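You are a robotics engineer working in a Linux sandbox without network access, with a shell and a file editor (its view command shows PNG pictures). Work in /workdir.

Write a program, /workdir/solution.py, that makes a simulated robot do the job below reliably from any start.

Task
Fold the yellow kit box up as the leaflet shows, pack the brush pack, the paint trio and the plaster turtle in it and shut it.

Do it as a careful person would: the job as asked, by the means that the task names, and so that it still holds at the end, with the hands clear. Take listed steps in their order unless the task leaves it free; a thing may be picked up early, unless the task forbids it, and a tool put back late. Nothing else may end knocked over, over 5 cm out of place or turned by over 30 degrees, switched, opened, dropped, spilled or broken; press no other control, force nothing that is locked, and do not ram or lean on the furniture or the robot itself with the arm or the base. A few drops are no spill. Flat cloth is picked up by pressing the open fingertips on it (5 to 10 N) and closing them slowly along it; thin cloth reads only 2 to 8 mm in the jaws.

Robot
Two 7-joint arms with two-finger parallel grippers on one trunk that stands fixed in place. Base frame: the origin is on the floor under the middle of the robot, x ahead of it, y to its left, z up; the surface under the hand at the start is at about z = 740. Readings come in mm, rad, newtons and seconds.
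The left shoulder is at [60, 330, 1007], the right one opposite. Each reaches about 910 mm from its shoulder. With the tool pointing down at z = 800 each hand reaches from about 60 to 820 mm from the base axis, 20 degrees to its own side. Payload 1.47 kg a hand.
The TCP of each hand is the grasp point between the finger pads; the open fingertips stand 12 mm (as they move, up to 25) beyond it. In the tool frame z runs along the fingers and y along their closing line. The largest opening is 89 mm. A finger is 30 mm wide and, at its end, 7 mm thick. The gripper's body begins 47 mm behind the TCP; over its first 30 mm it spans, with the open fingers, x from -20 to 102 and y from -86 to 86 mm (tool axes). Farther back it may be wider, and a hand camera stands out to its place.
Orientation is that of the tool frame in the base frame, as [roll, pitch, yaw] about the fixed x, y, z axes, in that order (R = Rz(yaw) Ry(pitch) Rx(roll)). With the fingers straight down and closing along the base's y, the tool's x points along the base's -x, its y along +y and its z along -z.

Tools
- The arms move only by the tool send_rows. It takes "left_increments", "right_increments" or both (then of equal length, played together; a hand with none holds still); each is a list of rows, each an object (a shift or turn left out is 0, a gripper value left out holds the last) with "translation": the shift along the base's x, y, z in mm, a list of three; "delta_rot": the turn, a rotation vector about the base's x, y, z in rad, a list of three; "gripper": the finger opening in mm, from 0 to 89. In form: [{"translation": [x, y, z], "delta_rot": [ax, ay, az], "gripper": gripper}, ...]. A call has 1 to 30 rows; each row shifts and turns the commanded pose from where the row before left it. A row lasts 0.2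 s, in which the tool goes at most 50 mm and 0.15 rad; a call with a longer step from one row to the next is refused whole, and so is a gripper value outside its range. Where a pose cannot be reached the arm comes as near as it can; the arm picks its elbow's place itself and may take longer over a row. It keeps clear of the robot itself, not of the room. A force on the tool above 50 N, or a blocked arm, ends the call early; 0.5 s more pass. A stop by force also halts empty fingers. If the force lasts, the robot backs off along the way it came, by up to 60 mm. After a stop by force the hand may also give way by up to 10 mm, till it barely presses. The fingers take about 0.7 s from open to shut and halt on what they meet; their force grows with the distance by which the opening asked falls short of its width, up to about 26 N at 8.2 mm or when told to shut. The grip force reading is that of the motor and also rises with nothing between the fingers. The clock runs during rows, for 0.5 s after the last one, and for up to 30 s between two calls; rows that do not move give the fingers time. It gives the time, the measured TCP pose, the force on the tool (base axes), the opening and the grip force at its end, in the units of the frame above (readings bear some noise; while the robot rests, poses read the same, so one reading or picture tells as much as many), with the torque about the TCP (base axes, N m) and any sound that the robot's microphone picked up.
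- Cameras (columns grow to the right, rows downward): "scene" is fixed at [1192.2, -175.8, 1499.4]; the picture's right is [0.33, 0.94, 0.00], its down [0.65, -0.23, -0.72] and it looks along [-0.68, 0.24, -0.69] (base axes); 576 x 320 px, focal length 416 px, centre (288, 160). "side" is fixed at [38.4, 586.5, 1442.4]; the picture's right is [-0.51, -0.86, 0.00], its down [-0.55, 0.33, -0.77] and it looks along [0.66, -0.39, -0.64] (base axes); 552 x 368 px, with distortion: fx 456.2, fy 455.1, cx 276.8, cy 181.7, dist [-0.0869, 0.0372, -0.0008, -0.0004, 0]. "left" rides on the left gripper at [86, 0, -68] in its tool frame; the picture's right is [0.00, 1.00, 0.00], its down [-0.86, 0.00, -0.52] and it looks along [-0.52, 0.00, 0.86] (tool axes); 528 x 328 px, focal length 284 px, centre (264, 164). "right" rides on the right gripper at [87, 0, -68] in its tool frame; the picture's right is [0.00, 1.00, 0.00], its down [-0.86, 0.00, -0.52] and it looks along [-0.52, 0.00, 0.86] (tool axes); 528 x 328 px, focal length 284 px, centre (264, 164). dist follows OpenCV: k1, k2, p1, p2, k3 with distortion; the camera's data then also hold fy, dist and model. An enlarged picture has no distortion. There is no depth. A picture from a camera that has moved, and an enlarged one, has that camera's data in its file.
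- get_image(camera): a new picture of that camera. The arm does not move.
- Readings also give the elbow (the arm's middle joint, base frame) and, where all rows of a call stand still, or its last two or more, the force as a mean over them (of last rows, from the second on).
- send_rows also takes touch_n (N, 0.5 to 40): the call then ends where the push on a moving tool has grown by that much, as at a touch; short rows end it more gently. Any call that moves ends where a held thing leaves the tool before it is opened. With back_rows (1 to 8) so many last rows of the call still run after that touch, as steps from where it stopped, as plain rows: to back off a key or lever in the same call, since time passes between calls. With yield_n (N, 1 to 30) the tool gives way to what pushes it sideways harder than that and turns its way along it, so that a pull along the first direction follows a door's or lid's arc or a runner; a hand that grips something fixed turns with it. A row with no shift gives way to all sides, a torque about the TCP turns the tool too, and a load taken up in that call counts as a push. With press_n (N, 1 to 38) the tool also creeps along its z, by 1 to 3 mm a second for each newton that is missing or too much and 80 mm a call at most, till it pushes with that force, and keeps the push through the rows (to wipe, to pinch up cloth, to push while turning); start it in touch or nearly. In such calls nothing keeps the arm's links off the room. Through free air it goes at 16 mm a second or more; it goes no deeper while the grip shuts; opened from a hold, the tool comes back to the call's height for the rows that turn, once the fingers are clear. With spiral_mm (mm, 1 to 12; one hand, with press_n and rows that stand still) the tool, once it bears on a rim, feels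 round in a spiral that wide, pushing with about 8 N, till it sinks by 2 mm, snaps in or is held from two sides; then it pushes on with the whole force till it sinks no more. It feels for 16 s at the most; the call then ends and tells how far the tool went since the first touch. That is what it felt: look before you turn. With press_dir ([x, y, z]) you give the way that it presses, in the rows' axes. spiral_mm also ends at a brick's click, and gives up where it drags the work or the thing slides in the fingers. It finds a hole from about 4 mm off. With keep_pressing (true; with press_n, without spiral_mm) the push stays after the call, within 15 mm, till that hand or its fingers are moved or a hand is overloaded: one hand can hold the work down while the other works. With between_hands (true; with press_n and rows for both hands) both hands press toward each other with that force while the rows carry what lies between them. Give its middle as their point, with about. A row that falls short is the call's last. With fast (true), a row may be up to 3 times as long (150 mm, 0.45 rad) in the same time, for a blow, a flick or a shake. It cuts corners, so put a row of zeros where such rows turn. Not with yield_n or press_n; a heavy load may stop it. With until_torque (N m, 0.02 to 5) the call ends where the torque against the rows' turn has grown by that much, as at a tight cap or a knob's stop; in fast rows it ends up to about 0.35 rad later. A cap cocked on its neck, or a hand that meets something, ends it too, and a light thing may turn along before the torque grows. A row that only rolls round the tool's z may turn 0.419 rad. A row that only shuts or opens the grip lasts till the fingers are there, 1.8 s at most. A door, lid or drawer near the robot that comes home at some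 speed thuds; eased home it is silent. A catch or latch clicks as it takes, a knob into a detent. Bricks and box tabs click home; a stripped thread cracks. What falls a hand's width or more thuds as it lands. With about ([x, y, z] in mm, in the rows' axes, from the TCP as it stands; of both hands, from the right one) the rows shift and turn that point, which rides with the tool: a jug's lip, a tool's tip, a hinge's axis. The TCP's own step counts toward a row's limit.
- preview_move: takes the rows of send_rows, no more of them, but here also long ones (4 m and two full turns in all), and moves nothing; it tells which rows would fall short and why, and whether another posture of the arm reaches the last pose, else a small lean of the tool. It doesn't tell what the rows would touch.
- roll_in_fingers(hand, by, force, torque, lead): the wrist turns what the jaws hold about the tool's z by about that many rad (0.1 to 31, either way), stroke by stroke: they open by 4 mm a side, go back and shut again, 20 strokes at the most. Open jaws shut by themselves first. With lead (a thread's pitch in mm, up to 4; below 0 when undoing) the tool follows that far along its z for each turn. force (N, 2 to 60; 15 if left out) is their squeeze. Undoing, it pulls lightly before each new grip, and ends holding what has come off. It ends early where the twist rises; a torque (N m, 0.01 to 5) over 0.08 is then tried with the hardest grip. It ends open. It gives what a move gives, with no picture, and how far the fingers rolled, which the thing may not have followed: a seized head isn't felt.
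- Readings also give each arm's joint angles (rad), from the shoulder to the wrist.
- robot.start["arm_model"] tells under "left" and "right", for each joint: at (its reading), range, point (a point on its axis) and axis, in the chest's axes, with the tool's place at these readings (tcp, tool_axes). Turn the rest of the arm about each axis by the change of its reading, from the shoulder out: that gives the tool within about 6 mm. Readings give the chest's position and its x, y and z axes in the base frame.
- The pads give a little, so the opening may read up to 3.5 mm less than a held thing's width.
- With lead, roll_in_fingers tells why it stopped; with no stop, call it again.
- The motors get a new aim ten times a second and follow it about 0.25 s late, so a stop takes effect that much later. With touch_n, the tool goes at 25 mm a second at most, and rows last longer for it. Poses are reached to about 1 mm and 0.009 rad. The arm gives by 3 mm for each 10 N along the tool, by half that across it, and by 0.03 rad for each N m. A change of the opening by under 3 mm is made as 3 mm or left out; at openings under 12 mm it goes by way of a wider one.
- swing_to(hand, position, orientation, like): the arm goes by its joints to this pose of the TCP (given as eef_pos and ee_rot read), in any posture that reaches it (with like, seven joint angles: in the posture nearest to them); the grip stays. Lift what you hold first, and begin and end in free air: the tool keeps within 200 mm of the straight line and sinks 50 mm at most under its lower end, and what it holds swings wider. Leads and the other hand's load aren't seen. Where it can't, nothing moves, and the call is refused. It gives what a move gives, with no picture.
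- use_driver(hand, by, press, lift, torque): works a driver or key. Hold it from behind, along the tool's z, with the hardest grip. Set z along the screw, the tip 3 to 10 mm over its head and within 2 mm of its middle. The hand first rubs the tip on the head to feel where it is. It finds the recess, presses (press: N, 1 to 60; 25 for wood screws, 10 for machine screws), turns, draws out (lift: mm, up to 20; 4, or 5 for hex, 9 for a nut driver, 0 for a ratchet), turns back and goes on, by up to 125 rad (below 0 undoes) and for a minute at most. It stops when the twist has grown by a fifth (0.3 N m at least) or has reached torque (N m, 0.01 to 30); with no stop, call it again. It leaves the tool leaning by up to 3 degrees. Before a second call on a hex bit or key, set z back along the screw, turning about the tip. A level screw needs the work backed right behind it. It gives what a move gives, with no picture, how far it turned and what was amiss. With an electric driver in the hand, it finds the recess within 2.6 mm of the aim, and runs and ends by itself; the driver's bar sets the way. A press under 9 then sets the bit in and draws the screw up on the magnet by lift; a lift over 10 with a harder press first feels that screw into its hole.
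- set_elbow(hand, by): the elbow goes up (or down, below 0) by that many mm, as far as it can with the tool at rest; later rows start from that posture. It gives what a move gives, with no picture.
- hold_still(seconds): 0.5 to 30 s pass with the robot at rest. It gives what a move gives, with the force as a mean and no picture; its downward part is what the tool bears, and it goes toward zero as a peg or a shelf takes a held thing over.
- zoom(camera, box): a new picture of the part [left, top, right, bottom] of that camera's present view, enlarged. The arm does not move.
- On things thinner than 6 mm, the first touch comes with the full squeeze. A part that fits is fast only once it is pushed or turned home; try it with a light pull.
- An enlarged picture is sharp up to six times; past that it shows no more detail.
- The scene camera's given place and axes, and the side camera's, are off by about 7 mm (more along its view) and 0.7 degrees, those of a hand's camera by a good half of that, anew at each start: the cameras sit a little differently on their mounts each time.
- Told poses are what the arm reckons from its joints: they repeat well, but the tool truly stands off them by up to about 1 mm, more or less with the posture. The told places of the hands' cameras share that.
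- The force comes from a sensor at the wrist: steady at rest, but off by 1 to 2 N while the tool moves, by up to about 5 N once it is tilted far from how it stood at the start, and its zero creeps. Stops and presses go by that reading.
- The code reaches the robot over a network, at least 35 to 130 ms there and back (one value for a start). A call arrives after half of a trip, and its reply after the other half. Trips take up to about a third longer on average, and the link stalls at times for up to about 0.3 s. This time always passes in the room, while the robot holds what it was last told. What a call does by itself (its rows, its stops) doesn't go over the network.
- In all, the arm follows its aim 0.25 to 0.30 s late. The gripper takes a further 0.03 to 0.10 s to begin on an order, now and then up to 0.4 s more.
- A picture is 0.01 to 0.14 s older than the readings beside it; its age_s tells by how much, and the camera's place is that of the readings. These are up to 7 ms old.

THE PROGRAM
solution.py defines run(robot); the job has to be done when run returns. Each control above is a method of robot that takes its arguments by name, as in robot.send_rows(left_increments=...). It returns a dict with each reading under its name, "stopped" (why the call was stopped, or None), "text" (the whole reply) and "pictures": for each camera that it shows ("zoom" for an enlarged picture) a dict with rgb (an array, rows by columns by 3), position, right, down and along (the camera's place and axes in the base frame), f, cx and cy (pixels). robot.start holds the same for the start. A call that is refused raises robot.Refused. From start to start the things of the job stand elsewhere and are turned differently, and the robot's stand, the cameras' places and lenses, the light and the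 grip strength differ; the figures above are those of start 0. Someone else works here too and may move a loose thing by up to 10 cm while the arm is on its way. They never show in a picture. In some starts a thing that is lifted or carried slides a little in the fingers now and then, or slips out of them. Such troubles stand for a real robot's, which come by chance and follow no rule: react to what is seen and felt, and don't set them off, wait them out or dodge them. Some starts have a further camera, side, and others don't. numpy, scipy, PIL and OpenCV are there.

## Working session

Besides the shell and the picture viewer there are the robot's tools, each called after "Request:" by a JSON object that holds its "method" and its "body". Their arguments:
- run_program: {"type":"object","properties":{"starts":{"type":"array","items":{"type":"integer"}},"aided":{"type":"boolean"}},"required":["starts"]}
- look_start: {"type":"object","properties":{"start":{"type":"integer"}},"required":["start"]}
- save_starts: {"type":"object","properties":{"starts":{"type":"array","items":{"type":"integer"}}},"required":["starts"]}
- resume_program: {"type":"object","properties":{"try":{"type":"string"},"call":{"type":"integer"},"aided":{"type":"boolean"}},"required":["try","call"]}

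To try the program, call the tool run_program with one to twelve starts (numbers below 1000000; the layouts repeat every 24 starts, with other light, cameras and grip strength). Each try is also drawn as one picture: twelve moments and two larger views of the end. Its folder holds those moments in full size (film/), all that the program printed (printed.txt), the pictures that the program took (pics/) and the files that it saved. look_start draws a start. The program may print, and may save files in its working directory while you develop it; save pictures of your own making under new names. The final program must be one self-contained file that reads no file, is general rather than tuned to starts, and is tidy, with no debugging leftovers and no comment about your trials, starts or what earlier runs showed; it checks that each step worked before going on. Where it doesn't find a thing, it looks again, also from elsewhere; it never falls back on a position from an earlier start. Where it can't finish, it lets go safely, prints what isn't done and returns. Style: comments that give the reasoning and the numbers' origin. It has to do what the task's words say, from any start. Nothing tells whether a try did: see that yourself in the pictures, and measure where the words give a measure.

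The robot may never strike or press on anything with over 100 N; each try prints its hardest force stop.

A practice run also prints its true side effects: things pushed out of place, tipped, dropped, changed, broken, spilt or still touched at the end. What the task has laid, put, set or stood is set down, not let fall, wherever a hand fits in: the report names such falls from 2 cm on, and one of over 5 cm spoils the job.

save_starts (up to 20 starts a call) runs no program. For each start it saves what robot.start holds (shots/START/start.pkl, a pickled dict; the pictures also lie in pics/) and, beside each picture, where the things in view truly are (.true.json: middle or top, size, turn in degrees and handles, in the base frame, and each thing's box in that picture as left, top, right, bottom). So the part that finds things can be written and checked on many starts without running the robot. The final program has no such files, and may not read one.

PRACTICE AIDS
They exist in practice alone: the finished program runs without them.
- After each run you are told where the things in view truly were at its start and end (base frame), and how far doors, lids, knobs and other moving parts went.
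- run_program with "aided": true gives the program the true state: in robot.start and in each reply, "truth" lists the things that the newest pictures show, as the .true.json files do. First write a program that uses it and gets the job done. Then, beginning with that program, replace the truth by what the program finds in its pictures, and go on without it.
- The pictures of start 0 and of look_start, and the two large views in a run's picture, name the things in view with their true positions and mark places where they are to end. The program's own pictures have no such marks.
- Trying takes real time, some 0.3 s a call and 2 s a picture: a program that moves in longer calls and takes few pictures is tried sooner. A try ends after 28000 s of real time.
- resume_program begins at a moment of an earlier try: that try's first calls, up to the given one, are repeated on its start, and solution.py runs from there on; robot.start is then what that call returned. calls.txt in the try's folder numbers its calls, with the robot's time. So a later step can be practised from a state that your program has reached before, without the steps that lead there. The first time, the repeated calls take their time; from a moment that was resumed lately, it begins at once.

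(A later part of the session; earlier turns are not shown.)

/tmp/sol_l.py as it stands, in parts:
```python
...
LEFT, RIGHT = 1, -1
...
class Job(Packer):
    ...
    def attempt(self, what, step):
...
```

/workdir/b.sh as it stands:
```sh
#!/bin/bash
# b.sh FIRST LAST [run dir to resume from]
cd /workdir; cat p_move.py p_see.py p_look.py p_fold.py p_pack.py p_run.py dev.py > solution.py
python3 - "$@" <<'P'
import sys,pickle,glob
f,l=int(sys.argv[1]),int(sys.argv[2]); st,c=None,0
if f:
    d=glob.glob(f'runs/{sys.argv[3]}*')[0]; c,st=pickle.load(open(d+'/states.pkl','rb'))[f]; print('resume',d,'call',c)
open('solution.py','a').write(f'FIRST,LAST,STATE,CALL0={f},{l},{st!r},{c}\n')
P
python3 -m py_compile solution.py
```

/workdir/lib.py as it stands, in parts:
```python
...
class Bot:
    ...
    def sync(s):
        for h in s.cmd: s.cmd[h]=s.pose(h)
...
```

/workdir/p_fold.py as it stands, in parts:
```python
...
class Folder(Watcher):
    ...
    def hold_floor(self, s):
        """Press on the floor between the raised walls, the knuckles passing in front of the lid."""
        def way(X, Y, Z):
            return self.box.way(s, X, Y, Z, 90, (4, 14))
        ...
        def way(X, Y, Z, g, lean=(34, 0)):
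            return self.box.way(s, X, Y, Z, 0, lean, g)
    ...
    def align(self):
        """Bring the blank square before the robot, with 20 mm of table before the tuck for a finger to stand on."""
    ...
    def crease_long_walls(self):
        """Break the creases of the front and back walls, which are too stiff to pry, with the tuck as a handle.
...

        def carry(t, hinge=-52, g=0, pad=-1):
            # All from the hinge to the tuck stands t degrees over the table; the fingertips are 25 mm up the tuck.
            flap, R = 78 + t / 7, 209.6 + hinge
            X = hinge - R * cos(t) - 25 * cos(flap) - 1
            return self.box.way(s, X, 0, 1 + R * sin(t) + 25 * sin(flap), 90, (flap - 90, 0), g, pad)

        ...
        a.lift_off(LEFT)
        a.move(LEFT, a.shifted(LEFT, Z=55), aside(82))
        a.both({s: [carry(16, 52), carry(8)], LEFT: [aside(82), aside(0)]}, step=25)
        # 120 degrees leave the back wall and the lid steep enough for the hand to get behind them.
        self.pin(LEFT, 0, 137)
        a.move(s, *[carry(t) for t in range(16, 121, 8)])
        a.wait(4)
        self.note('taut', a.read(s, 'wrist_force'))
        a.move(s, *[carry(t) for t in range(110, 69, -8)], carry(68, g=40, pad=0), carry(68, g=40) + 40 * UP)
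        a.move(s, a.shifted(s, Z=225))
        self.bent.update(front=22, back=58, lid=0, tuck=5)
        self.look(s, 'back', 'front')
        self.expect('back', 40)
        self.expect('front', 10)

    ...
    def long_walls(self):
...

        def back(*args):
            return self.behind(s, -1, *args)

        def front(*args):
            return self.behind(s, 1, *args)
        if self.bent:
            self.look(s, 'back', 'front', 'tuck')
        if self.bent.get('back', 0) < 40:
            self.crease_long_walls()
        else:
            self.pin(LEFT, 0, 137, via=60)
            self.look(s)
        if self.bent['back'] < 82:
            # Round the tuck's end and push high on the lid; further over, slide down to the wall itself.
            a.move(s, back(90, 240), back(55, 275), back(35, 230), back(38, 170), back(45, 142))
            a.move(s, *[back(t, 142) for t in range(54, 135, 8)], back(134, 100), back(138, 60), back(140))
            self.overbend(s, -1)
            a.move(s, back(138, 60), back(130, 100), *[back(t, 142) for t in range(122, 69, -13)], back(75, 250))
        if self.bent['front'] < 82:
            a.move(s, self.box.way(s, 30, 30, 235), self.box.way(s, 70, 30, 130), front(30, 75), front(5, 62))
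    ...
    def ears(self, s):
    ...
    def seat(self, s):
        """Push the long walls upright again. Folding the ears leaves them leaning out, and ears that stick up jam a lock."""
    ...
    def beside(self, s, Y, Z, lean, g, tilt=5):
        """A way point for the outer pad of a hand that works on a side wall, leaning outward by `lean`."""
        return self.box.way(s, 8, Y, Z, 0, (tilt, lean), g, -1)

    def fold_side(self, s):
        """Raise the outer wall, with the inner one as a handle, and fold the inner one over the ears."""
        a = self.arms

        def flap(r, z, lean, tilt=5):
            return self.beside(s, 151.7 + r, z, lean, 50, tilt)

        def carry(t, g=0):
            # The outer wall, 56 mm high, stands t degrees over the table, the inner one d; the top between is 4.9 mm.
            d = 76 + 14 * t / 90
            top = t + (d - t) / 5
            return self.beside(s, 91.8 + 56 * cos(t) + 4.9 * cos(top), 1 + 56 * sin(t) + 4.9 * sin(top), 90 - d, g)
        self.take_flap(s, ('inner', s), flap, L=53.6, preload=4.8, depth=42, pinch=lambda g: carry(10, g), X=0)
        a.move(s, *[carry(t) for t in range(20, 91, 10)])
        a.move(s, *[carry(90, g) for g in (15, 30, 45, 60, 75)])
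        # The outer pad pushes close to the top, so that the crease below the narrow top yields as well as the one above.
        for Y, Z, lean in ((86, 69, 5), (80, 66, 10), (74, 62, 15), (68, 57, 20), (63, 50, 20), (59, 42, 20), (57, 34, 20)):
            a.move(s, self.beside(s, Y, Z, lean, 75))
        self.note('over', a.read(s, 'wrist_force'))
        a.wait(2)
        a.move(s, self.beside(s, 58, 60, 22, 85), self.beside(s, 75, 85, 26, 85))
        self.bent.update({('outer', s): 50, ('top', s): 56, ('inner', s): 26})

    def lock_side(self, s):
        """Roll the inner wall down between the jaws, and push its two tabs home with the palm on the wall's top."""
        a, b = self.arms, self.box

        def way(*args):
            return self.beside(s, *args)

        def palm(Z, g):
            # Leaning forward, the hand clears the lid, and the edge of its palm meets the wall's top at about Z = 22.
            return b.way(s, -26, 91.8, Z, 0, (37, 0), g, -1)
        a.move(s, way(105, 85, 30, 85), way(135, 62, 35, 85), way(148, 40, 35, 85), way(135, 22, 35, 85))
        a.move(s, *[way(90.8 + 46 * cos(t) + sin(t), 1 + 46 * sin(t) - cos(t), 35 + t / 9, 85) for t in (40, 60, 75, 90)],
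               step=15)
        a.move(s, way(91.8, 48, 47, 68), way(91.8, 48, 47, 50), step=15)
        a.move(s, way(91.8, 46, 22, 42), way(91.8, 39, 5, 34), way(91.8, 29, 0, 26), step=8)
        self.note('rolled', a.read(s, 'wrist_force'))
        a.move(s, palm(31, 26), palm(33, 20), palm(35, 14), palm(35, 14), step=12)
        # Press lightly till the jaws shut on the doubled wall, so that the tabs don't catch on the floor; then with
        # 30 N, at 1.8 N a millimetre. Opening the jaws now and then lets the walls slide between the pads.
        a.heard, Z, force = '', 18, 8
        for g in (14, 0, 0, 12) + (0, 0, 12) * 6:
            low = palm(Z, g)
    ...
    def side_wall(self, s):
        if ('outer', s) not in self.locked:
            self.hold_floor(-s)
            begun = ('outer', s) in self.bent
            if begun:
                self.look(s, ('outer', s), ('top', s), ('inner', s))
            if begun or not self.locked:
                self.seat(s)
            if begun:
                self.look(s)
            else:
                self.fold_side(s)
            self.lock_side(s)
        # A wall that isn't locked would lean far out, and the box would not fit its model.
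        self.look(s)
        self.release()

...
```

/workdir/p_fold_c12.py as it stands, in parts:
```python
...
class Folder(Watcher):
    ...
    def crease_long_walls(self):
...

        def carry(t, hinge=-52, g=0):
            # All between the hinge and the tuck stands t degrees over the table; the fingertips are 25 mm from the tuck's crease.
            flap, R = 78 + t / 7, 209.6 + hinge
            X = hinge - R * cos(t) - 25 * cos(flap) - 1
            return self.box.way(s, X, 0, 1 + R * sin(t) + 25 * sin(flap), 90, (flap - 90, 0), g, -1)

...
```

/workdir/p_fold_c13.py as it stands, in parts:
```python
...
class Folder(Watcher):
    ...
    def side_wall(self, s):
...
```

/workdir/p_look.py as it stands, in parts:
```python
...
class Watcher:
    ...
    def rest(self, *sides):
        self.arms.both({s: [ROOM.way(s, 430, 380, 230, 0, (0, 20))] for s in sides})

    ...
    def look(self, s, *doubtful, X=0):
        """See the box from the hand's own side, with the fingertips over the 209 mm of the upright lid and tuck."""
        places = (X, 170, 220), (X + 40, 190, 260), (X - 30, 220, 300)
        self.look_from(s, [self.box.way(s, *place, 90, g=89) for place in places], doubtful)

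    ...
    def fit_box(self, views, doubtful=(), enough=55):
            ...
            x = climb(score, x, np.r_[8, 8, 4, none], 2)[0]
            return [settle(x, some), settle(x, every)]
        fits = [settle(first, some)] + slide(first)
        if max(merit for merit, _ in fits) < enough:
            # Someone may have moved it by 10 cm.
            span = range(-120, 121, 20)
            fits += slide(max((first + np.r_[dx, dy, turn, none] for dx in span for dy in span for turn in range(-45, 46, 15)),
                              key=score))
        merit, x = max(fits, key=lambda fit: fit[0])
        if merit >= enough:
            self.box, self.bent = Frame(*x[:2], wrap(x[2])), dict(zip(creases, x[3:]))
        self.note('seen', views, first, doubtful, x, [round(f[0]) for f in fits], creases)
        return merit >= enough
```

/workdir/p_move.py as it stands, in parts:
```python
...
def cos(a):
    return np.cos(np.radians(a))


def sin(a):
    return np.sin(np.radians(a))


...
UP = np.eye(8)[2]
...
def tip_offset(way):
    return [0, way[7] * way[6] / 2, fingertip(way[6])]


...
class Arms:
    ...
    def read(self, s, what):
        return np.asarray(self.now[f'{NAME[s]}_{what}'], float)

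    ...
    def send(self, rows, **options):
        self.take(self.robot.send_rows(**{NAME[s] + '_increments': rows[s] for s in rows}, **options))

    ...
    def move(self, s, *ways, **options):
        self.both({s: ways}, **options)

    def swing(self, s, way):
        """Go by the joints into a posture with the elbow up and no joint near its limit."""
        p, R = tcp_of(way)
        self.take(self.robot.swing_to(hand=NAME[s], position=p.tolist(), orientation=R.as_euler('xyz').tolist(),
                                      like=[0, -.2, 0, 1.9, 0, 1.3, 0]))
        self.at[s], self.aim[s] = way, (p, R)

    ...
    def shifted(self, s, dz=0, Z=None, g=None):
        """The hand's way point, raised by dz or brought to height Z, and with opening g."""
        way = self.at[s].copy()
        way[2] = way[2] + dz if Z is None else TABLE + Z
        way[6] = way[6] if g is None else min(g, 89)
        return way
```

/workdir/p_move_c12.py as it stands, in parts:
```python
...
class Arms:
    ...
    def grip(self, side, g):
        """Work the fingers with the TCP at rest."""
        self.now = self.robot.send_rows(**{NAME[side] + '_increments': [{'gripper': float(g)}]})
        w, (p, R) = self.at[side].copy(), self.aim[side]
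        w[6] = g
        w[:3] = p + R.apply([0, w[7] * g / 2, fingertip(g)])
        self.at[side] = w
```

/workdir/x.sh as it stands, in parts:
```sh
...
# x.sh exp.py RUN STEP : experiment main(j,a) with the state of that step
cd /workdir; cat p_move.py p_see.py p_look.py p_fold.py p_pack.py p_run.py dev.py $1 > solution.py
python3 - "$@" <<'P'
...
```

View /workdir/runs/067_start139/film/09_330s.png

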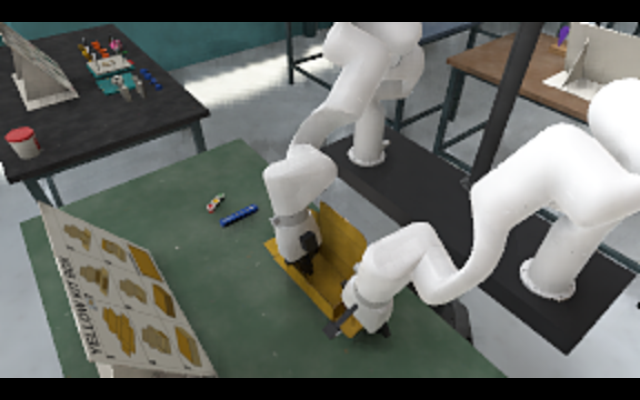

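```bash
cd /workdir && python3 - <<'E'
def sub(f,*pairs):
    p=open(f).read()
    for a,b in pairs:
        assert p.count(a)==1,(f,a,p.count(a))
        p=p.replace(a,b)
    open(f,'w').write(p)
sub('p_move.py',("""    def swing(self, s, way):
""","""    def grip(self, s, g):
        \"\"\"Work the fingers with the TCP at rest. They may begin 0.5 s late, but such a row lasts till they are there.\"\"\"
        self.send({s: [{'gripper': g}]})
        (p, R), way = self.aim[s], self.shifted(s, g=g)
        self.at[s] = np.r_[p + R.apply(tip_offset(way)), way[3:]]

    def swing(self, s, way):
"""))
sub('p_fold.py',
("""        a.move(s, *[carry(t) for t in range(110, 69, -8)], carry(68, g=40, pad=0), carry(68, g=40) + 40 * UP)
        a.move(s, a.shifted(s, Z=225))
""","""        a.move(s, *[carry(t) for t in range(110, 69, -8)], carry(68))
        a.grip(s, 40)
        a.move(s, carry(68, g=40) + 40 * UP)
        a.move(s, a.shifted(s, Z=225))
"""),
("""        def carry(t, hinge=-52, g=0, pad=-1):""","""        def carry(t, hinge=-52, g=0):"""),
("""90, (flap - 90, 0), g, pad)""","""90, (flap - 90, 0), g, -1)"""),
("""    def fold_side(self, s):
        \"\"\"Raise the outer wall, with the inner one as a handle, and fold the inner one over the ears.\"\"\"
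""","""    def raise_side(self, s):
        \"\"\"Raise the flat outer wall with the inner one as a handle; the outer pad then keeps it up as the jaws open.\"\"\"
"""),
("""        a.move(s, *[carry(t) for t in range(20, 91, 10)])
        a.move(s, *[carry(90, g) for g in (15, 30, 45, 60, 75)])
        # The outer pad""","""        self.bent.update({('outer', s): 50, ('top', s): 15, ('inner', s): 15})
        a.move(s, *[carry(t) for t in range(20, 91, 10)])
        for g in (25, 50, 75):
            a.grip(s, g)
            a.move(s, carry(90, g))

    def push_up(self, s, *approach):
        \"\"\"Push an outer wall that has sprung back to about 50 degrees upright again, with the open jaws astride it.\"\"\"
        self.arms.move(s, *[self.beside(s, *place, 85) for place in (*approach, (148, 40, 35), (135, 22, 35))])
        arc = [(90.8 + 46 * cos(t) + sin(t), 1 + 46 * sin(t) - cos(t), 35 + t / 9) for t in (40, 60, 75, 90)]
        self.arms.move(s, *[self.beside(s, *place, 85) for place in arc], step=15)

    def fold_over(self, s):
        \"\"\"Fold the inner wall of an upright side over the ears.\"\"\"
        a = self.arms
        # The outer pad"""),
("""        a.move(s, way(105, 85, 30, 85), way(135, 62, 35, 85), way(148, 40, 35, 85), way(135, 22, 35, 85))
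        a.move(s, *[way(90.8 + 46 * cos(t) + sin(t), 1 + 46 * sin(t) - cos(t), 35 + t / 9, 85) for t in (40, 60, 75, 90)],
               step=15)
""","""        self.push_up(s, (105, 85, 30), (135, 62, 35))
"""),
("""        if ('outer', s) not in self.locked:
            self.hold_floor(-s)
            begun = ('outer', s) in self.bent
            if begun:
                self.look(s, ('outer', s), ('top', s), ('inner', s))
            if begun or not self.locked:
                self.seat(s)
            if begun:
                self.look(s)
            else:
                self.fold_side(s)
            self.lock_side(s)
""","""        outer, top, inner = ('outer', s), ('top', s), ('inner', s)
        if outer not in self.locked:
            self.hold_floor(-s)
            if outer in self.bent or not self.locked:
                self.seat(s)
            if outer in self.bent:
                self.look(s, outer, top, inner)
            if self.bent.get(outer, 0) < 25:
                self.raise_side(s)
                self.fold_over(s)
            elif self.bent[top] + self.bent[inner] < 62:
                self.push_up(s, (170, 130, 35), (160, 50, 35))
                self.arms.move(s, self.beside(s, 91.8, 58, 5, 75), step=15)
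                self.fold_over(s)
            self.lock_side(s)
"""))
sub('p_look.py',("""        merit, x = max(fits, key=lambda fit: fit[0])
""","""        # A flap that is seen against other card fits at any angle, so it is taken to have moved only on clear evidence.
        merit, x = max(fits, key=lambda fit: fit[0] - .15 * np.abs(fit[1] - first)[3:].sum())
"""))
E
cat x.sh; grep -n "carry(68" p_fold.py; sed -n '222,228p' runs/067_start139/calls.txt
```

```text
#!/bin/bash
# x.sh exp.py RUN STEP : experiment main(j,a) with the state of that step
cd /workdir; cat p_move.py p_see.py p_look.py p_fold.py p_pack.py p_run.py dev.py $1 > solution.py
python3 - "$@" <<'P'
import sys,pickle,glob
d=glob.glob(f'runs/{sys.argv[2]}*')[0]; c,st=pickle.load(open(d+'/states.pkl','rb'))[int(sys.argv[3])]
open('solution.py','a').write(f'''
STATE={st!r}
def run(robot):
    global LOG,SEEN
    LOG,SEEN=open('notes.txt','w'),[]; j=Dev(Count(robot)); j.restore(STATE); a=j.arms; a.now=robot.start; j.robot.truth=robot.start.get('truth')
    try: main(j,a)
    except Exception as e:
        m=('ERR',[f'{{f.name}}:{{f.lineno}}' for f in _tb.extract_tb(e.__traceback__)][1:],repr(e)[:300]); print(*m); print(*m,file=LOG)
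    LOG.close(); _pk.dump(SEEN,open('seen.pkl','wb'))
def sync(j,az):
    for s in NAME: j.arms.at[s][3]=az[s<0]; j.arms.at[s][6:]=j.arms.read(s,'grip_width'),0; j.arms.resync(s)
def tbox(j):
    b=j.truth()['yellow kit box']; j.box=Frame(*b['centre'][:2],wrap(b['yaw']-90))
''')
P
python3 -m py_compile solution.py
241:        a.move(s, *[carry(t) for t in range(110, 69, -8)], carry(68))
243:        a.move(s, carry(68, g=40) + 40 * UP)
222 407.9 s send_rows
223 409.1 s send_rows
224 412.2 s send_rows
225 414.6 s send_rows
226 417.7 s send_rows
227 417.8 s get_image
228 420.9 s send_rows
```

```bash
cd /workdir && cat > e27.py <<'E'

def main(j,a):
    sync(j,(0,0)); j.holder=None
    j.bent.update({('outer', RIGHT): 50, ('top', RIGHT): 15, ('inner', RIGHT): 15})
    print(j.attempt('side',lambda: j.side_wall(RIGHT)))
E
./x.sh e27.py 067_start139 7
```

```text
(no output)
```

Request:
{"method": "resume_program", "body": {"try": "067_start139", "call": 225, "aided": true}}

```text
start 139: the program ran to its end; ended at 487 s after 40 calls; force stops 1, the hardest at 50 N; side effects: none; picture: runs/068_start139/film.png
truly, at the start (base frame, mm): yellow kit box middle [578.0, -49.0, 741.0], turned 65.0 degrees; brush pack middle [733.0, -272.0, 748.0], turned -142.0 degrees; yellow kit box inside top [574.0, -47.0, 742.0], turned 65.0 degrees; paint trio middle [587.0, -420.0, 749.0], turned 29.0 degrees; plaster turtle middle [469.0, 231.0, 749.0], turned 105.0 degrees; yellow kit box right lid wing middle [475.0, 112.0, 741.0], turned to 0.0 degrees (shut 90.0, open 0.0); yellow kit box right back ear middle [553.0, 85.0, 741.0], turned to 0.0 degrees (shut 90.0, open 0.0); yellow kit box lid middle [433.0, 17.0, 741.0], turned to -0.0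 degrees (shut 90.0, open 0.0); yellow kit box back wall middle [505.0, -16.0, 741.0], turned to -0.0 degrees (shut 90.0, open 0.0); yellow kit box tuck flap middle [364.0, 49.0, 741.0], turned to -0.0 degrees (shut 90.0, open 0.0); yellow kit box right outer wall middle [627.0, 59.0, 741.0], turned to -0.0 degrees (shut 90.0, open 0.0); yellow kit box right wall top middle [640.0, 87.0, 741.0], turned to 0.0 degrees (shut 90.0, open 0.0); yellow kit box right inner wall middle [652.0, 114.0, 741.0], turned to 0.0 degrees (shut 90.0, open 0.0); yellow kit box left lid wing middle [389.0, -76.0, 741.0], turned to 0.0 degrees (shut 90.0, open 0.0); yellow kit box left back ear middle [460.0, -117.0, 741.0], turned to 0.0 degrees (shut 90.0, open 0.0); yellow kit box right front ear middle [695.0, 19.0, 741.0], turned to -0.0 degrees (shut 90.0, open 0.0)
truly, at the end (base frame, mm): yellow kit box middle [500.0, 35.0, 741.0], turned 92.0 degrees; brush pack middle [558.0, -331.0, 748.0], turned -180.0 degrees; yellow kit box inside top [496.0, 35.0, 742.0], turned 92.0 degrees; paint trio middle [587.0, -420.0, 749.0], turned 29.0 degrees; plaster turtle middle [550.0, 328.0, 749.0], turned 180.0 degrees; yellow kit box right lid wing middle [447.0, 137.0, 849.0], turned to 0.2 degrees (shut 90.0, open 0.0); yellow kit box right wall top middle [497.0, 124.0, 797.0], turned to 95.2 degrees (shut 90.0, open 0.0); yellow kit box right front ear middle [526.0, 125.0, 767.0], turned to 89.5 degrees (shut 90.0, open 0.0); yellow kit box right outer wall middle [497.0, 126.0, 769.0], turned to 89.6 degrees (shut 90.0, open 0.0); yellow kit box right inner wall middle [497.0, 121.0, 769.0], turned to 84.1 degrees (shut 90.0, open 0.0); yellow kit box left lid wing middle [452.0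, -69.0, 849.0], turned to -0.5 degrees (shut 90.0, open 0.0); yellow kit box right back ear middle [468.0, 123.0, 767.0], turned to 89.5 degrees (shut 90.0, open 0.0); yellow kit box tuck flap middle [453.0, 34.0, 923.0], turned to 3.8 degrees (shut 90.0, open 0.0); yellow kit box left wall top middle [502.0, -53.0, 797.0], turned to 89.5 degrees (shut 90.0, open 0.0); yellow kit box lid middle [450.0, 34.0, 848.0], turned to 0.6 degrees (shut 90.0, open 0.0); yellow kit box front wall middle [551.0, 37.0, 769.0], turned to 90.7 degrees (shut 90.0, open 0.0)
truly, parts that move: yellow kit box right lid wing turns from 90 (shut) to 0 (open) degrees: 0 at the start, 0 to 0.8 on the way, 0.2 at the end; yellow kit box right back ear turns from 90 (shut) to 0 (open) degrees: 0 at the start, -40 to 156.6 on the way, 89.5 at the end; yellow kit box lid turns from 90 (shut) to 0 (open) degrees: -0 at the start, -0.1 to 10.3 on the way, 0.6 at the end; yellow kit box back wall turns from 90 (shut) to 0 (open) degrees: -0 at the start, -0.1 to 155.9 on the way, 90.7 at the end; yellow kit box tuck flap turns from 90 (shut) to 0 (open) degrees: -0 at the start, -27.5 to 77.9 on the way, 3.8 at the end; yellow kit box right outer wall turns from 90 (shut) to 0 (open) degrees: -0 at the start, -0.1 to 90.5 on the way, 89.6 at the end; yellow kit box right wall top turns from 90 (shut) to 0 (open) degrees: 0 at the start, -3.3 to 102.1 on the way, 95.2 at the end; yellow kit box right inner wall turns from 90 (shut) to 0 (open) degrees: 0 at the start, 0 to 101.7 on the way, 84.1 at the end
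True
```

```bash
cd /workdir && cut -c1-220 runs/068_start139/notes.txt; cp p_fold.py p_fold_c13.py
```

```text
2 t418 seen [502.9  35.3   1.6] ERR[ 0.9  0.3 -0.4] moved[-3.9 31.2  0. ] Rbe=89 Rfe=90 front=90 back=91 tuck=2 lid=-0 Ro=49 Rt=14 Ri=14 merit=[135, 135, 133] | front=89 back=91 tuck=4 box=502,35,0,2,0
5 t424 hold [-3.8  0.8 28.2] [-0.1  0.8 -1.2] | front=89 back=91 Rfe=91 Rbe=89 box=502,35,0,2,0
10 t436 seated | front=91 back=91 Ri=18 box=501,35,0,1,0
12 t439 seen [502.8  27.1   1.3] ERR[ 0.8 -7.9  0.3] moved[-0.1 -8.2 -0.3] Ro=44 Rt=17 Ri=10 Rbe=89 Rfe=90 front=93 back=93 tuck=3 lid=-1 merit=[129, 143, 122] | front=91 back=91 Rfe=91 box=502,35,0,1,0
22 t454 over [-0.8  2.3  2. ] | front=91 Rfe=91 Rbe=90 Ro=90 Rt=103 Ri=41 box=502,35,0,1,0
28 t466 rolled [0.1 2.  0.3] | front=91 Rfe=89 Rbe=89 Ro=89 Rt=100 Ri=51 box=502,35,0,1,0
30 t470 palm 18 14 [-1.5  8.4 14.9] 17.1  | front=91 Rfe=90 Rbe=90 Ro=89 Rt=98 Ri=66 box=502,35,0,1,0
31 t472 palm 21.8 0 [ 2.3 13.5  6.4] 6.9  | front=91 Rfe=90 Rbe=90 Ro=90 Rt=78 Ri=102 box=502,34,0,1,0
   HEARD 32 click, click
32 t475 palm 8.7 0 [ 0.6 12.9 21.1] 6.3 click, click | front=91 Rfe=90 Rbe=90 Ro=90 Rt=88 Ri=92 box=502,34,0,1,0
35 t480 locked click, click | front=91 Rfe=90 Ro=90 Rt=90 Ri=91 box=502,34,0,1,0
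38 t483 seen [504.8  32.4   1.3] ERR[ 1.8 -1.6  0.3] moved[2.  5.3 0. ] front=92 back=90 tuck=3 lid=1 merit=[122, 122, 122] | front=91 back=91 box=503,34,0,1,0
```

```bash
cd /workdir && cat > sub.py <<'E'
def sub(f,*pairs):
    p=open(f).read()
    for a,b in pairs:
        assert p.count(a)==1,(f,a,p.count(a))
        p=p.replace(a,b)
    open(f,'w').write(p)
E
python3 - <<'E'
from sub import sub
sub('p_fold.py',
("""                self.look(s, outer, top, inner)
""","""                # A half-raised wall tells little about where the box stands, so only its angles are taken from this look.
                box = self.box
                self.look(s, outer, top, inner)
                self.box = box
"""),
("""        if self.bent.get('back', 0) < 40:
            self.crease_long_walls()
""","""        if self.bent.get('back', 0) < 40:
            if self.bent:
                self.align()  # the tuck may hang over the table's edge by now
            self.crease_long_walls()
"""))
E
./b.sh 0 12
```

```text
(no output)
```

Request:
{"method": "run_program", "body": {"starts": [120,121,122,123,125,126,127,129,130,163], "aided": true}}

```text
start 120: the program ran to its end; ended at 726 s after 397 calls; force stops 0; side effects: none; picture: runs/069_start120/film.png
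truly, at the start (base frame, mm): yellow kit box middle [539.0, 91.0, 741.0], turned -95.0 degrees; brush pack middle [620.0, -279.0, 748.0], turned 111.0 degrees; yellow kit box inside top [543.0, 91.0, 742.0], turned -95.0 degrees; paint trio middle [637.0, -112.0, 749.0], turned 174.0 degrees; plaster turtle middle [620.0, 464.0, 749.0], turned 172.0 degrees; yellow kit box left inner wall middle [556.0, 269.0, 741.0], turned to -0.0 degrees (shut 90.0, open 0.0); yellow kit box left wall top middle [553.0, 240.0, 741.0], turned to -0.0 degrees (shut 90.0, open 0.0); yellow kit box left outer wall middle [550.0, 210.0, 741.0], turned to 0.0 degrees (shut 90.0, open 0.0); yellow kit box left back ear middle [628.0, 195.0, 741.0], turned to 0.0 degrees (shut 90.0, open 0.0); yellow kit box left front ear middle [472.0, 209.0, 741.0], turned to -0.0 degrees (shut 90.0, open 0.0); yellow kit box left lid wing middle [708.0, 179.0, 741.0], turned to 0.0 degrees (shut 90.0, open 0.0); yellow kit box right inner wall middle [523.0, -87.0, 741.0], turned to -0.0 degrees (shut 90.0, open 0.0); yellow kit box back wall middle [619.0, 84.0, 741.0], turned to 0.0 degrees (shut 90.0, open 0.0); yellow kit box right wall top middle [526.0, -58.0, 741.0], turned to -0.0 degrees (shut 90.0, open 0.0); yellow kit box right front ear middle [451.0, -12.0, 741.0], turned to -0.0 degrees (shut 90.0, open 0.0); yellow kit box right outer wall middle [528.0, -27.0, 741.0], turned to 0.0 degrees (shut 90.0, open 0.0)
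truly, at the end (base frame, mm): yellow kit box middle [486.0, -3.0, 741.0], turned 90.0 degrees; brush pack middle [509.0, 15.0, 750.0], turned 90.0 degrees; yellow kit box inside top [482.0, -3.0, 742.0], turned 90.0 degrees; paint trio middle [477.0, -59.0, 751.0], turned 174.0 degrees; plaster turtle middle [464.0, 13.0, 751.0], turned -179.0 degrees; yellow kit box left wall top middle [486.0, -91.0, 797.0], turned to 90.1 degrees (shut 90.0, open 0.0); yellow kit box right wall top middle [486.0, 86.0, 797.0], turned to 95.5 degrees (shut 90.0, open 0.0); yellow kit box left outer wall middle [486.0, -94.0, 769.0], turned to 89.5 degrees (shut 90.0, open 0.0); yellow kit box left back ear middle [458.0, -91.0, 767.0], turned to 89.5 degrees (shut 90.0, open 0.0); yellow kit box left inner wall middle [486.0, -89.0, 770.0], turned to 89.6 degrees (shut 90.0, open 0.0); yellow kit box left lid wing middle [487.0, -85.0, 774.0], turned to 89.4 degrees (shut 90.0, open 0.0); yellow kit box right outer wall middle [486.0, 88.0, 769.0], turned to 89.6 degrees (shut 90.0, open 0.0); yellow kit box right back ear middle [457.0, 86.0, 767.0], turned to 89.5 degrees (shut 90.0, open 0.0); yellow kit box right inner wall middle [486.0, 84.0, 769.0], turned to 84.6 degrees (shut 90.0, open 0.0); yellow kit box right lid wing middle [486.0, 80.0, 774.0], turned to 89.6 degrees (shut 90.0, open 0.0); yellow kit box left front ear middle [516.0, -91.0, 768.0], turned to 89.5 degrees (shut 90.0, open 0.0)
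truly, parts that move: yellow kit box left inner wall turns from 90 (shut) to 0 (open) degrees: -0 at the start, -0 to 106 on the way, 89.6 at the end; yellow kit box left wall top turns from 90 (shut) to 0 (open) degrees: -0 at the start, -0.9 to 101.9 on the way, 90.1 at the end; yellow kit box left outer wall turns from 90 (shut) to 0 (open) degrees: 0 at the start, -0.1 to 90.5 on the way, 89.5 at the end; yellow kit box left back ear turns from 90 (shut) to 0 (open) degrees: 0 at the start, -42.9 to 156.9 on the way, 89.5 at the end; yellow kit box left front ear turns from 90 (shut) to 0 (open) degrees: -0 at the start, -27.5 to 161.3 on the way, 89.5 at the end; yellow kit box left lid wing turns from 90 (shut) to 0 (open) degrees: 0 at the start, 0 to 157 on the way, 89.4 at the end; yellow kit box right inner wall turns from 90 (shut) to 0 (open) degrees: -0 at the start, -0 to 105.3 on the way, 84.6 at the end; yellow kit box back wall turns from 90 (shut) to 0 (open) degrees: 0 at the start, -0.1 to 156.4 on the way, 91.4 at the end
DONE t 726.0

start 121: the program ran to its end; ended at 702 s after 395 calls; force stops 0; side effects: none; picture: runs/069_start121/film.png
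truly, at the start (base frame, mm): yellow kit box middle [593.0, 106.0, 741.0], turned 157.0 degrees; brush pack middle [586.0, -363.0, 748.0], turned -113.0 degrees; yellow kit box inside top [591.0, 102.0, 742.0], turned 157.0 degrees; paint trio middle [623.0, -197.0, 749.0], turned 176.0 degrees; plaster turtle middle [536.0, 336.0, 749.0], turned -46.0 degrees; yellow kit box tuck flap middle [501.0, -110.0, 741.0], turned to -0.0 degrees (shut 90.0, open 0.0); yellow kit box lid middle [531.0, -41.0, 741.0], turned to -0.0 degrees (shut 90.0, open 0.0); yellow kit box right lid wing middle [435.0, -2.0, 741.0], turned to 0.0 degrees (shut 90.0, open 0.0); yellow kit box right inner wall middle [428.0, 176.0, 741.0], turned to -0.0 degrees (shut 90.0, open 0.0); yellow kit box right wall top middle [455.0, 164.0, 741.0], turned to -0.0 degrees (shut 90.0, open 0.0); yellow kit box right outer wall middle [483.0, 152.0, 741.0], turned to -0.0 degrees (shut 90.0, open 0.0); yellow kit box right front ear middle [521.0, 221.0, 741.0], turned to -0.0 degrees (shut 90.0, open 0.0); yellow kit box left lid wing middle [625.0, -82.0, 741.0], turned to 0.0 degrees (shut 90.0, open 0.0); yellow kit box right back ear middle [460.0, 77.0, 741.0], turned to 0.0 degrees (shut 90.0, open 0.0); yellow kit box back wall middle [561.0, 32.0, 741.0], turned to -0.0 degrees (shut 90.0, open 0.0); yellow kit box front wall middle [624.0, 179.0, 741.0], turned to 0.0 degrees (shut 90.0, open 0.0)
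truly, at the end (base frame, mm): yellow kit box middle [496.0, -1.0, 741.0], turned 90.0 degrees; brush pack middle [524.0, 17.0, 750.0], turned -90.0 degrees; yellow kit box inside top [492.0, -1.0, 742.0], turned 90.0 degrees; paint trio middle [487.0, -57.0, 751.0], turned 175.0 degrees; plaster turtle middle [475.0, 14.0, 751.0], turned 180.0 degrees; yellow kit box left wall top middle [497.0, -90.0, 797.0], turned to 89.7 degrees (shut 90.0, open 0.0); yellow kit box right wall top middle [496.0, 88.0, 797.0], turned to 95.6 degrees (shut 90.0, open 0.0); yellow kit box left back ear middle [468.0, -90.0, 767.0], turned to 89.5 degrees (shut 90.0, open 0.0); yellow kit box left outer wall middle [497.0, -92.0, 769.0], turned to 89.5 degrees (shut 90.0, open 0.0); yellow kit box right back ear middle [467.0, 88.0, 767.0], turned to 89.5 degrees (shut 90.0, open 0.0); yellow kit box right outer wall middle [496.0, 90.0, 769.0], turned to 89.6 degrees (shut 90.0, open 0.0); yellow kit box left inner wall middle [497.0, -87.0, 770.0], turned to 90.0 degrees (shut 90.0, open 0.0); yellow kit box left lid wing middle [497.0, -83.0, 774.0], turned to 91.5 degrees (shut 90.0, open 0.0); yellow kit box right lid wing middle [497.0, 82.0, 774.0], turned to 88.4 degrees (shut 90.0, open 0.0); yellow kit box right inner wall middle [496.0, 85.0, 769.0], turned to 84.5 degrees (shut 90.0, open 0.0); yellow kit box left front ear middle [527.0, -89.0, 768.0], turned to 89.5 degrees (shut 90.0, open 0.0)
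truly, parts that move: yellow kit box tuck flap turns from 90 (shut) to 0 (open) degrees: -0 at the start, -27.9 to 134.8 on the way, 88.6 at the end; yellow kit box lid turns from 90 (shut) to 0 (open) degrees: -0 at the start, -3.7 to 91 on the way, 91 at the end; yellow kit box right lid wing turns from 90 (shut) to 0 (open) degrees: 0 at the start, -0.3 to 157 on the way, 88.4 at the end; yellow kit box right inner wall turns from 90 (shut) to 0 (open) degrees: -0 at the start, -0 to 105.8 on the way, 84.5 at the end; yellow kit box right wall top turns from 90 (shut) to 0 (open) degrees: -0 at the start, -2.8 to 101.8 on the way, 95.6 at the end; yellow kit box right outer wall turns from 90 (shut) to 0 (open) degrees: -0 at the start, -0.1 to 90.5 on the way, 89.6 at the end; yellow kit box right front ear turns from 90 (shut) to 0 (open) degrees: -0 at the start, -27.7 to 159 on the way, 89.5 at the end; yellow kit box left lid wing turns from 90 (shut) to 0 (open) degrees: 0 at the start, -3 to 160.8 on the way, 91.5 at the end
DONE t 702.0

start 122: the program ran to its end; ended at 696 s after 387 calls; force stops 0; side effects: none; picture: runs/069_start122/film.png
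truly, at the start (base frame, mm): yellow kit box middle [538.0, -58.0, 741.0], turned 15.0 degrees; brush pack middle [594.0, -276.0, 748.0], turned 134.0 degrees; yellow kit box inside top [537.0, -54.0, 742.0], turned 15.0 degrees; paint trio middle [425.0, -288.0, 749.0], turned -95.0 degrees; plaster turtle middle [590.0, 325.0, 749.0], turned 37.0 degrees; yellow kit box left front ear middle [451.0, -162.0, 741.0], turned to -0.0 degrees (shut 90.0, open 0.0); yellow kit box front wall middle [559.0, -135.0, 741.0], turned to 0.0 degrees (shut 90.0, open 0.0); yellow kit box tuck flap middle [477.0, 169.0, 741.0], turned to -0.0 degrees (shut 90.0, open 0.0); yellow kit box left outer wall middle [423.0, -89.0, 741.0], turned to -0.0 degrees (shut 90.0, open 0.0); yellow kit box lid middle [496.0, 96.0, 741.0], turned to -0.0 degrees (shut 90.0, open 0.0); yellow kit box left wall top middle [394.0, -97.0, 741.0], turned to -0.0 degrees (shut 90.0, open 0.0); yellow kit box left lid wing middle [396.0, 70.0, 741.0], turned to 0.0 degrees (shut 90.0, open 0.0); yellow kit box left inner wall middle [365.0, -104.0, 741.0], turned to -0.0 degrees (shut 90.0, open 0.0); yellow kit box back wall middle [517.0, 20.0, 741.0], turned to -0.0 degrees (shut 90.0, open 0.0); yellow kit box left back ear middle [410.0, -11.0, 741.0], turned to 0.0 degrees (shut 90.0, open 0.0); yellow kit box right lid wing middle [596.0, 124.0, 741.0], turned to 0.0 degrees (shut 90.0, open 0.0)
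truly, at the end (base frame, mm): yellow kit box middle [487.0, 0.0, 741.0], turned 90.0 degrees; brush pack middle [510.0, 14.0, 750.0], turned 90.0 degrees; yellow kit box inside top [483.0, 0.0, 742.0], turned 90.0 degrees; paint trio middle [477.0, -56.0, 751.0], turned -5.0 degrees; plaster turtle middle [465.0, 14.0, 751.0], turned 179.0 degrees; yellow kit box left wall top middle [487.0, -89.0, 797.0], turned to 89.6 degrees (shut 90.0, open 0.0); yellow kit box right wall top middle [487.0, 89.0, 797.0], turned to 95.5 degrees (shut 90.0, open 0.0); yellow kit box right outer wall middle [487.0, 91.0, 769.0], turned to 89.6 degrees (shut 90.0, open 0.0); yellow kit box left outer wall middle [487.0, -91.0, 769.0], turned to 89.5 degrees (shut 90.0, open 0.0); yellow kit box right back ear middle [458.0, 89.0, 767.0], turned to 89.5 degrees (shut 90.0, open 0.0); yellow kit box left back ear middle [459.0, -89.0, 767.0], turned to 89.5 degrees (shut 90.0, open 0.0); yellow kit box left inner wall middle [487.0, -86.0, 770.0], turned to 90.1 degrees (shut 90.0, open 0.0); yellow kit box right inner wall middle [487.0, 86.0, 769.0], turned to 84.7 degrees (shut 90.0, open 0.0); yellow kit box left lid wing middle [488.0, -83.0, 774.0], turned to 89.2 degrees (shut 90.0, open 0.0); yellow kit box right lid wing middle [487.0, 82.0, 774.0], turned to 90.8 degrees (shut 90.0, open 0.0); yellow kit box right front ear middle [517.0, 89.0, 768.0], turned to 89.5 degrees (shut 90.0, open 0.0)
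truly, parts that move: yellow kit box left front ear turns from 90 (shut) to 0 (open) degrees: -0 at the start, -28.4 to 159.6 on the way, 89.5 at the end; yellow kit box front wall turns from 90 (shut) to 0 (open) degrees: 0 at the start, 0 to 153.5 on the way, 89.1 at the end; yellow kit box tuck flap turns from 90 (shut) to 0 (open) degrees: -0 at the start, -27.3 to 132.5 on the way, 88.6 at the end; yellow kit box left outer wall turns from 90 (shut) to 0 (open) degrees: -0 at the start, -0.1 to 90.5 on the way, 89.5 at the end; yellow kit box lid turns from 90 (shut) to 0 (open) degrees: -0 at the start, -3.2 to 91.1 on the way, 91 at the end; yellow kit box left wall top turns from 90 (shut) to 0 (open) degrees: -0 at the start, -3 to 101.3 on the way, 89.6 at the end; yellow kit box left lid wing turns from 90 (shut) to 0 (open) degrees: 0 at the start, 0 to 155.2 on the way, 89.2 at the end; yellow kit box left inner wall turns from 90 (shut) to 0 (open) degrees: -0 at the start, -0 to 105.4 on the way, 90.1 at the end
DONE t 696.4

start 123: the program ran to its end; ended at 683 s after 374 calls; force stops 0; side effects: none; picture: runs/069_start123/film.png
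truly, at the start (base frame, mm): yellow kit box middle [611.0, 27.0, 741.0], turned -174.0 degrees; brush pack middle [684.0, -324.0, 748.0], turned -142.0 degrees; yellow kit box inside top [612.0, 23.0, 742.0], turned -174.0 degrees; paint trio middle [496.0, -341.0, 749.0], turned -108.0 degrees; plaster turtle middle [623.0, 270.0, 749.0], turned -40.0 degrees; yellow kit box right lid wing middle [525.0, -143.0, 741.0], turned to 0.0 degrees (shut 90.0, open 0.0); yellow kit box tuck flap middle [636.0, -206.0, 741.0], turned to -0.0 degrees (shut 90.0, open 0.0); yellow kit box lid middle [628.0, -131.0, 741.0], turned to -0.0 degrees (shut 90.0, open 0.0); yellow kit box right front ear middle [493.0, 93.0, 741.0], turned to -0.0 degrees (shut 90.0, open 0.0); yellow kit box right back ear middle [509.0, -63.0, 741.0], turned to 0.0 degrees (shut 90.0, open 0.0); yellow kit box right wall top middle [463.0, 11.0, 741.0], turned to 0.0 degrees (shut 90.0, open 0.0); yellow kit box right inner wall middle [433.0, 8.0, 741.0], turned to 0.0 degrees (shut 90.0, open 0.0); yellow kit box right outer wall middle [493.0, 15.0, 741.0], turned to -0.0 degrees (shut 90.0, open 0.0); yellow kit box front wall middle [603.0, 106.0, 741.0], turned to 0.0 degrees (shut 90.0, open 0.0); yellow kit box back wall middle [620.0, -53.0, 741.0], turned to -0.0 degrees (shut 90.0, open 0.0); yellow kit box left lid wing middle [731.0, -122.0, 741.0], turned to 0.0 degrees (shut 90.0, open 0.0)
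truly, at the end (base frame, mm): yellow kit box middle [486.0, 0.0, 741.0], turned 90.0 degrees; brush pack middle [510.0, 19.0, 750.0], turned 90.0 degrees; yellow kit box inside top [482.0, 0.0, 742.0], turned 90.0 degrees; paint trio middle [474.0, -58.0, 751.0], turned -5.0 degrees; plaster turtle middle [464.0, 12.0, 751.0], turned 180.0 degrees; yellow kit box right wall top middle [486.0, 89.0, 797.0], turned to 95.6 degrees (shut 90.0, open 0.0); yellow kit box left wall top middle [487.0, -89.0, 797.0], turned to 95.4 degrees (shut 90.0, open 0.0); yellow kit box right outer wall middle [486.0, 91.0, 769.0], turned to 89.6 degrees (shut 90.0, open 0.0); yellow kit box right back ear middle [457.0, 88.0, 767.0], turned to 89.5 degrees (shut 90.0, open 0.0); yellow kit box left back ear middle [458.0, -89.0, 767.0], turned to 89.5 degrees (shut 90.0, open 0.0); yellow kit box left outer wall middle [487.0, -91.0, 769.0], turned to 89.6 degrees (shut 90.0, open 0.0); yellow kit box right inner wall middle [486.0, 86.0, 769.0], turned to 84.6 degrees (shut 90.0, open 0.0); yellow kit box right lid wing middle [487.0, 83.0, 774.0], turned to 89.8 degrees (shut 90.0, open 0.0); yellow kit box left lid wing middle [488.0, -83.0, 774.0], turned to 88.8 degrees (shut 90.0, open 0.0); yellow kit box left inner wall middle [487.0, -86.0, 769.0], turned to 84.3 degrees (shut 90.0, open 0.0); yellow kit box right front ear middle [516.0, 89.0, 768.0], turned to 89.5 degrees (shut 90.0, open 0.0)
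truly, parts that move: yellow kit box right lid wing turns from 90 (shut) to 0 (open) degrees: 0 at the start, -0.2 to 157.5 on the way, 89.8 at the end; yellow kit box tuck flap turns from 90 (shut) to 0 (open) degrees: -0 at the start, -27.9 to 133.8 on the way, 88.6 at the end; yellow kit box lid turns from 90 (shut) to 0 (open) degrees: -0 at the start, -3.6 to 91 on the way, 91 at the end; yellow kit box right front ear turns from 90 (shut) to 0 (open) degrees: -0 at the start, -31 to 160.3 on the way, 89.5 at the end; yellow kit box right back ear turns from 90 (shut) to 0 (open) degrees: 0 at the start, -39.8 to 157.3 on the way, 89.5 at the end; yellow kit box right wall top turns from 90 (shut) to 0 (open) degrees: 0 at the start, -2.5 to 99.5 on the way, 95.6 at the end; yellow kit box right inner wall turns from 90 (shut) to 0 (open) degrees: 0 at the start, 0 to 103.8 on the way, 84.6 at the end; yellow kit box right outer wall turns from 90 (shut) to 0 (open) degrees: -0 at the start, -0.1 to 90.5 on the way, 89.6 at the end
DONE t 682.9

start 125: the program ran to its end; ended at 730 s after 388 calls; force stops 0; side effects: none; picture: runs/069_start125/film.png
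truly, at the start (base frame, mm): yellow kit box middle [539.0, -201.0, 741.0], turned 27.0 degrees; brush pack middle [759.0, -379.0, 748.0], turned -41.0 degrees; yellow kit box inside top [537.0, -197.0, 742.0], turned 27.0 degrees; paint trio middle [562.0, -402.0, 749.0], turned 130.0 degrees; plaster turtle middle [717.0, 132.0, 749.0], turned -1.0 degrees; yellow kit box tuck flap middle [432.0, 9.0, 741.0], turned to -0.0 degrees (shut 90.0, open 0.0); yellow kit box lid middle [467.0, -59.0, 741.0], turned to -0.0 degrees (shut 90.0, open 0.0); yellow kit box right lid wing middle [558.0, -11.0, 741.0], turned to 0.0 degrees (shut 90.0, open 0.0); yellow kit box left lid wing middle [374.0, -104.0, 741.0], turned to 0.0 degrees (shut 90.0, open 0.0); yellow kit box left front ear middle [475.0, -321.0, 741.0], turned to -0.0 degrees (shut 90.0, open 0.0); yellow kit box back wall middle [502.0, -129.0, 741.0], turned to -0.0 degrees (shut 90.0, open 0.0); yellow kit box right back ear middle [602.0, -80.0, 741.0], turned to 0.0 degrees (shut 90.0, open 0.0); yellow kit box left wall top middle [405.0, -268.0, 741.0], turned to -0.0 degrees (shut 90.0, open 0.0); yellow kit box left outer wall middle [432.0, -254.0, 741.0], turned to -0.0 degrees (shut 90.0, open 0.0); yellow kit box left inner wall middle [379.0, -281.0, 741.0], turned to -0.0 degrees (shut 90.0, open 0.0); yellow kit box front wall middle [575.0, -272.0, 741.0], turned to 0.0 degrees (shut 90.0, open 0.0)
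truly, at the end (base frame, mm): yellow kit box middle [486.0, 0.0, 741.0], turned 90.0 degrees; brush pack middle [509.0, 17.0, 750.0], turned -89.0 degrees; yellow kit box inside top [482.0, 0.0, 742.0], turned 90.0 degrees; paint trio middle [478.0, -56.0, 751.0], turned 175.0 degrees; plaster turtle middle [465.0, 17.0, 751.0], turned -179.0 degrees; yellow kit box left wall top middle [487.0, -88.0, 797.0], turned to 89.1 degrees (shut 90.0, open 0.0); yellow kit box right wall top middle [485.0, 89.0, 797.0], turned to 95.3 degrees (shut 90.0, open 0.0); yellow kit box left back ear middle [458.0, -89.0, 767.0], turned to 89.5 degrees (shut 90.0, open 0.0); yellow kit box left outer wall middle [487.0, -91.0, 769.0], turned to 89.5 degrees (shut 90.0, open 0.0); yellow kit box right outer wall middle [485.0, 91.0, 769.0], turned to 89.6 degrees (shut 90.0, open 0.0); yellow kit box right back ear middle [456.0, 89.0, 767.0], turned to 89.5 degrees (shut 90.0, open 0.0); yellow kit box left inner wall middle [487.0, -86.0, 770.0], turned to 90.6 degrees (shut 90.0, open 0.0); yellow kit box left lid wing middle [487.0, -82.0, 774.0], turned to 89.7 degrees (shut 90.0, open 0.0); yellow kit box right inner wall middle [485.0, 87.0, 769.0], turned to 84.8 degrees (shut 90.0, open 0.0); yellow kit box right lid wing middle [486.0, 82.0, 774.0], turned to 91.1 degrees (shut 90.0, open 0.0); yellow kit box left front ear middle [516.0, -88.0, 768.0], turned to 89.5 degrees (shut 90.0, open 0.0)
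truly, parts that move: yellow kit box tuck flap turns from 90 (shut) to 0 (open) degrees: -0 at the start, -27.1 to 133 on the way, 88.6 at the end; yellow kit box lid turns from 90 (shut) to 0 (open) degrees: -0 at the start, -3.4 to 91.1 on the way, 91 at the end; yellow kit box right lid wing turns from 90 (shut) to 0 (open) degrees: 0 at the start, -0.2 to 159.9 on the way, 91.1 at the end; yellow kit box left lid wing turns from 90 (shut) to 0 (open) degrees: 0 at the start, -0.2 to 157.5 on the way, 89.7 at the end; yellow kit box left front ear turns from 90 (shut) to 0 (open) degrees: -0 at the start, -27.5 to 160.6 on the way, 89.5 at the end; yellow kit box back wall turns from 90 (shut) to 0 (open) degrees: -0 at the start, -0.1 to 155.3 on the way, 91.4 at the end; yellow kit box right back ear turns from 90 (shut) to 0 (open) degrees: 0 at the start, -38 to 158.1 on the way, 89.5 at the end; yellow kit box left wall top turns from 90 (shut) to 0 (open) degrees: -0 at the start, -2.4 to 102.4 on the way, 89.1 at the end
DONE t 729.8

start 126: the program ran to its end; ended at 762 s after 418 calls; force stops 0; side effects: none; picture: runs/069_start126/film.png
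truly, at the start (base frame, mm): yellow kit box middle [582.0, 88.0, 741.0], turned -146.0 degrees; brush pack middle [726.0, -296.0, 748.0], turned -91.0 degrees; yellow kit box inside top [584.0, 85.0, 742.0], turned -146.0 degrees; paint trio middle [599.0, -296.0, 749.0], turned 166.0 degrees; plaster turtle middle [617.0, 304.0, 749.0], turned 31.0 degrees; yellow kit box right front ear middle [446.0, 91.0, 741.0], turned to -0.0 degrees (shut 90.0, open 0.0); yellow kit box front wall middle [537.0, 154.0, 741.0], turned to 0.0 degrees (shut 90.0, open 0.0); yellow kit box right outer wall middle [483.0, 21.0, 741.0], turned to -0.0 degrees (shut 90.0, open 0.0); yellow kit box right wall top middle [458.0, 4.0, 741.0], turned to 0.0 degrees (shut 90.0, open 0.0); yellow kit box right inner wall middle [433.0, -12.0, 741.0], turned to 0.0 degrees (shut 90.0, open 0.0); yellow kit box left front ear middle [630.0, 215.0, 741.0], turned to -0.0 degrees (shut 90.0, open 0.0); yellow kit box right back ear middle [534.0, -39.0, 741.0], turned to 0.0 degrees (shut 90.0, open 0.0); yellow kit box back wall middle [627.0, 22.0, 741.0], turned to -0.0 degrees (shut 90.0, open 0.0); yellow kit box left outer wall middle [680.0, 155.0, 741.0], turned to -0.0 degrees (shut 90.0, open 0.0); yellow kit box left wall top middle [705.0, 172.0, 741.0], turned to 0.0 degrees (shut 90.0, open 0.0); yellow kit box left back ear middle [718.0, 85.0, 741.0], turned to 0.0 degrees (shut 90.0, open 0.0)
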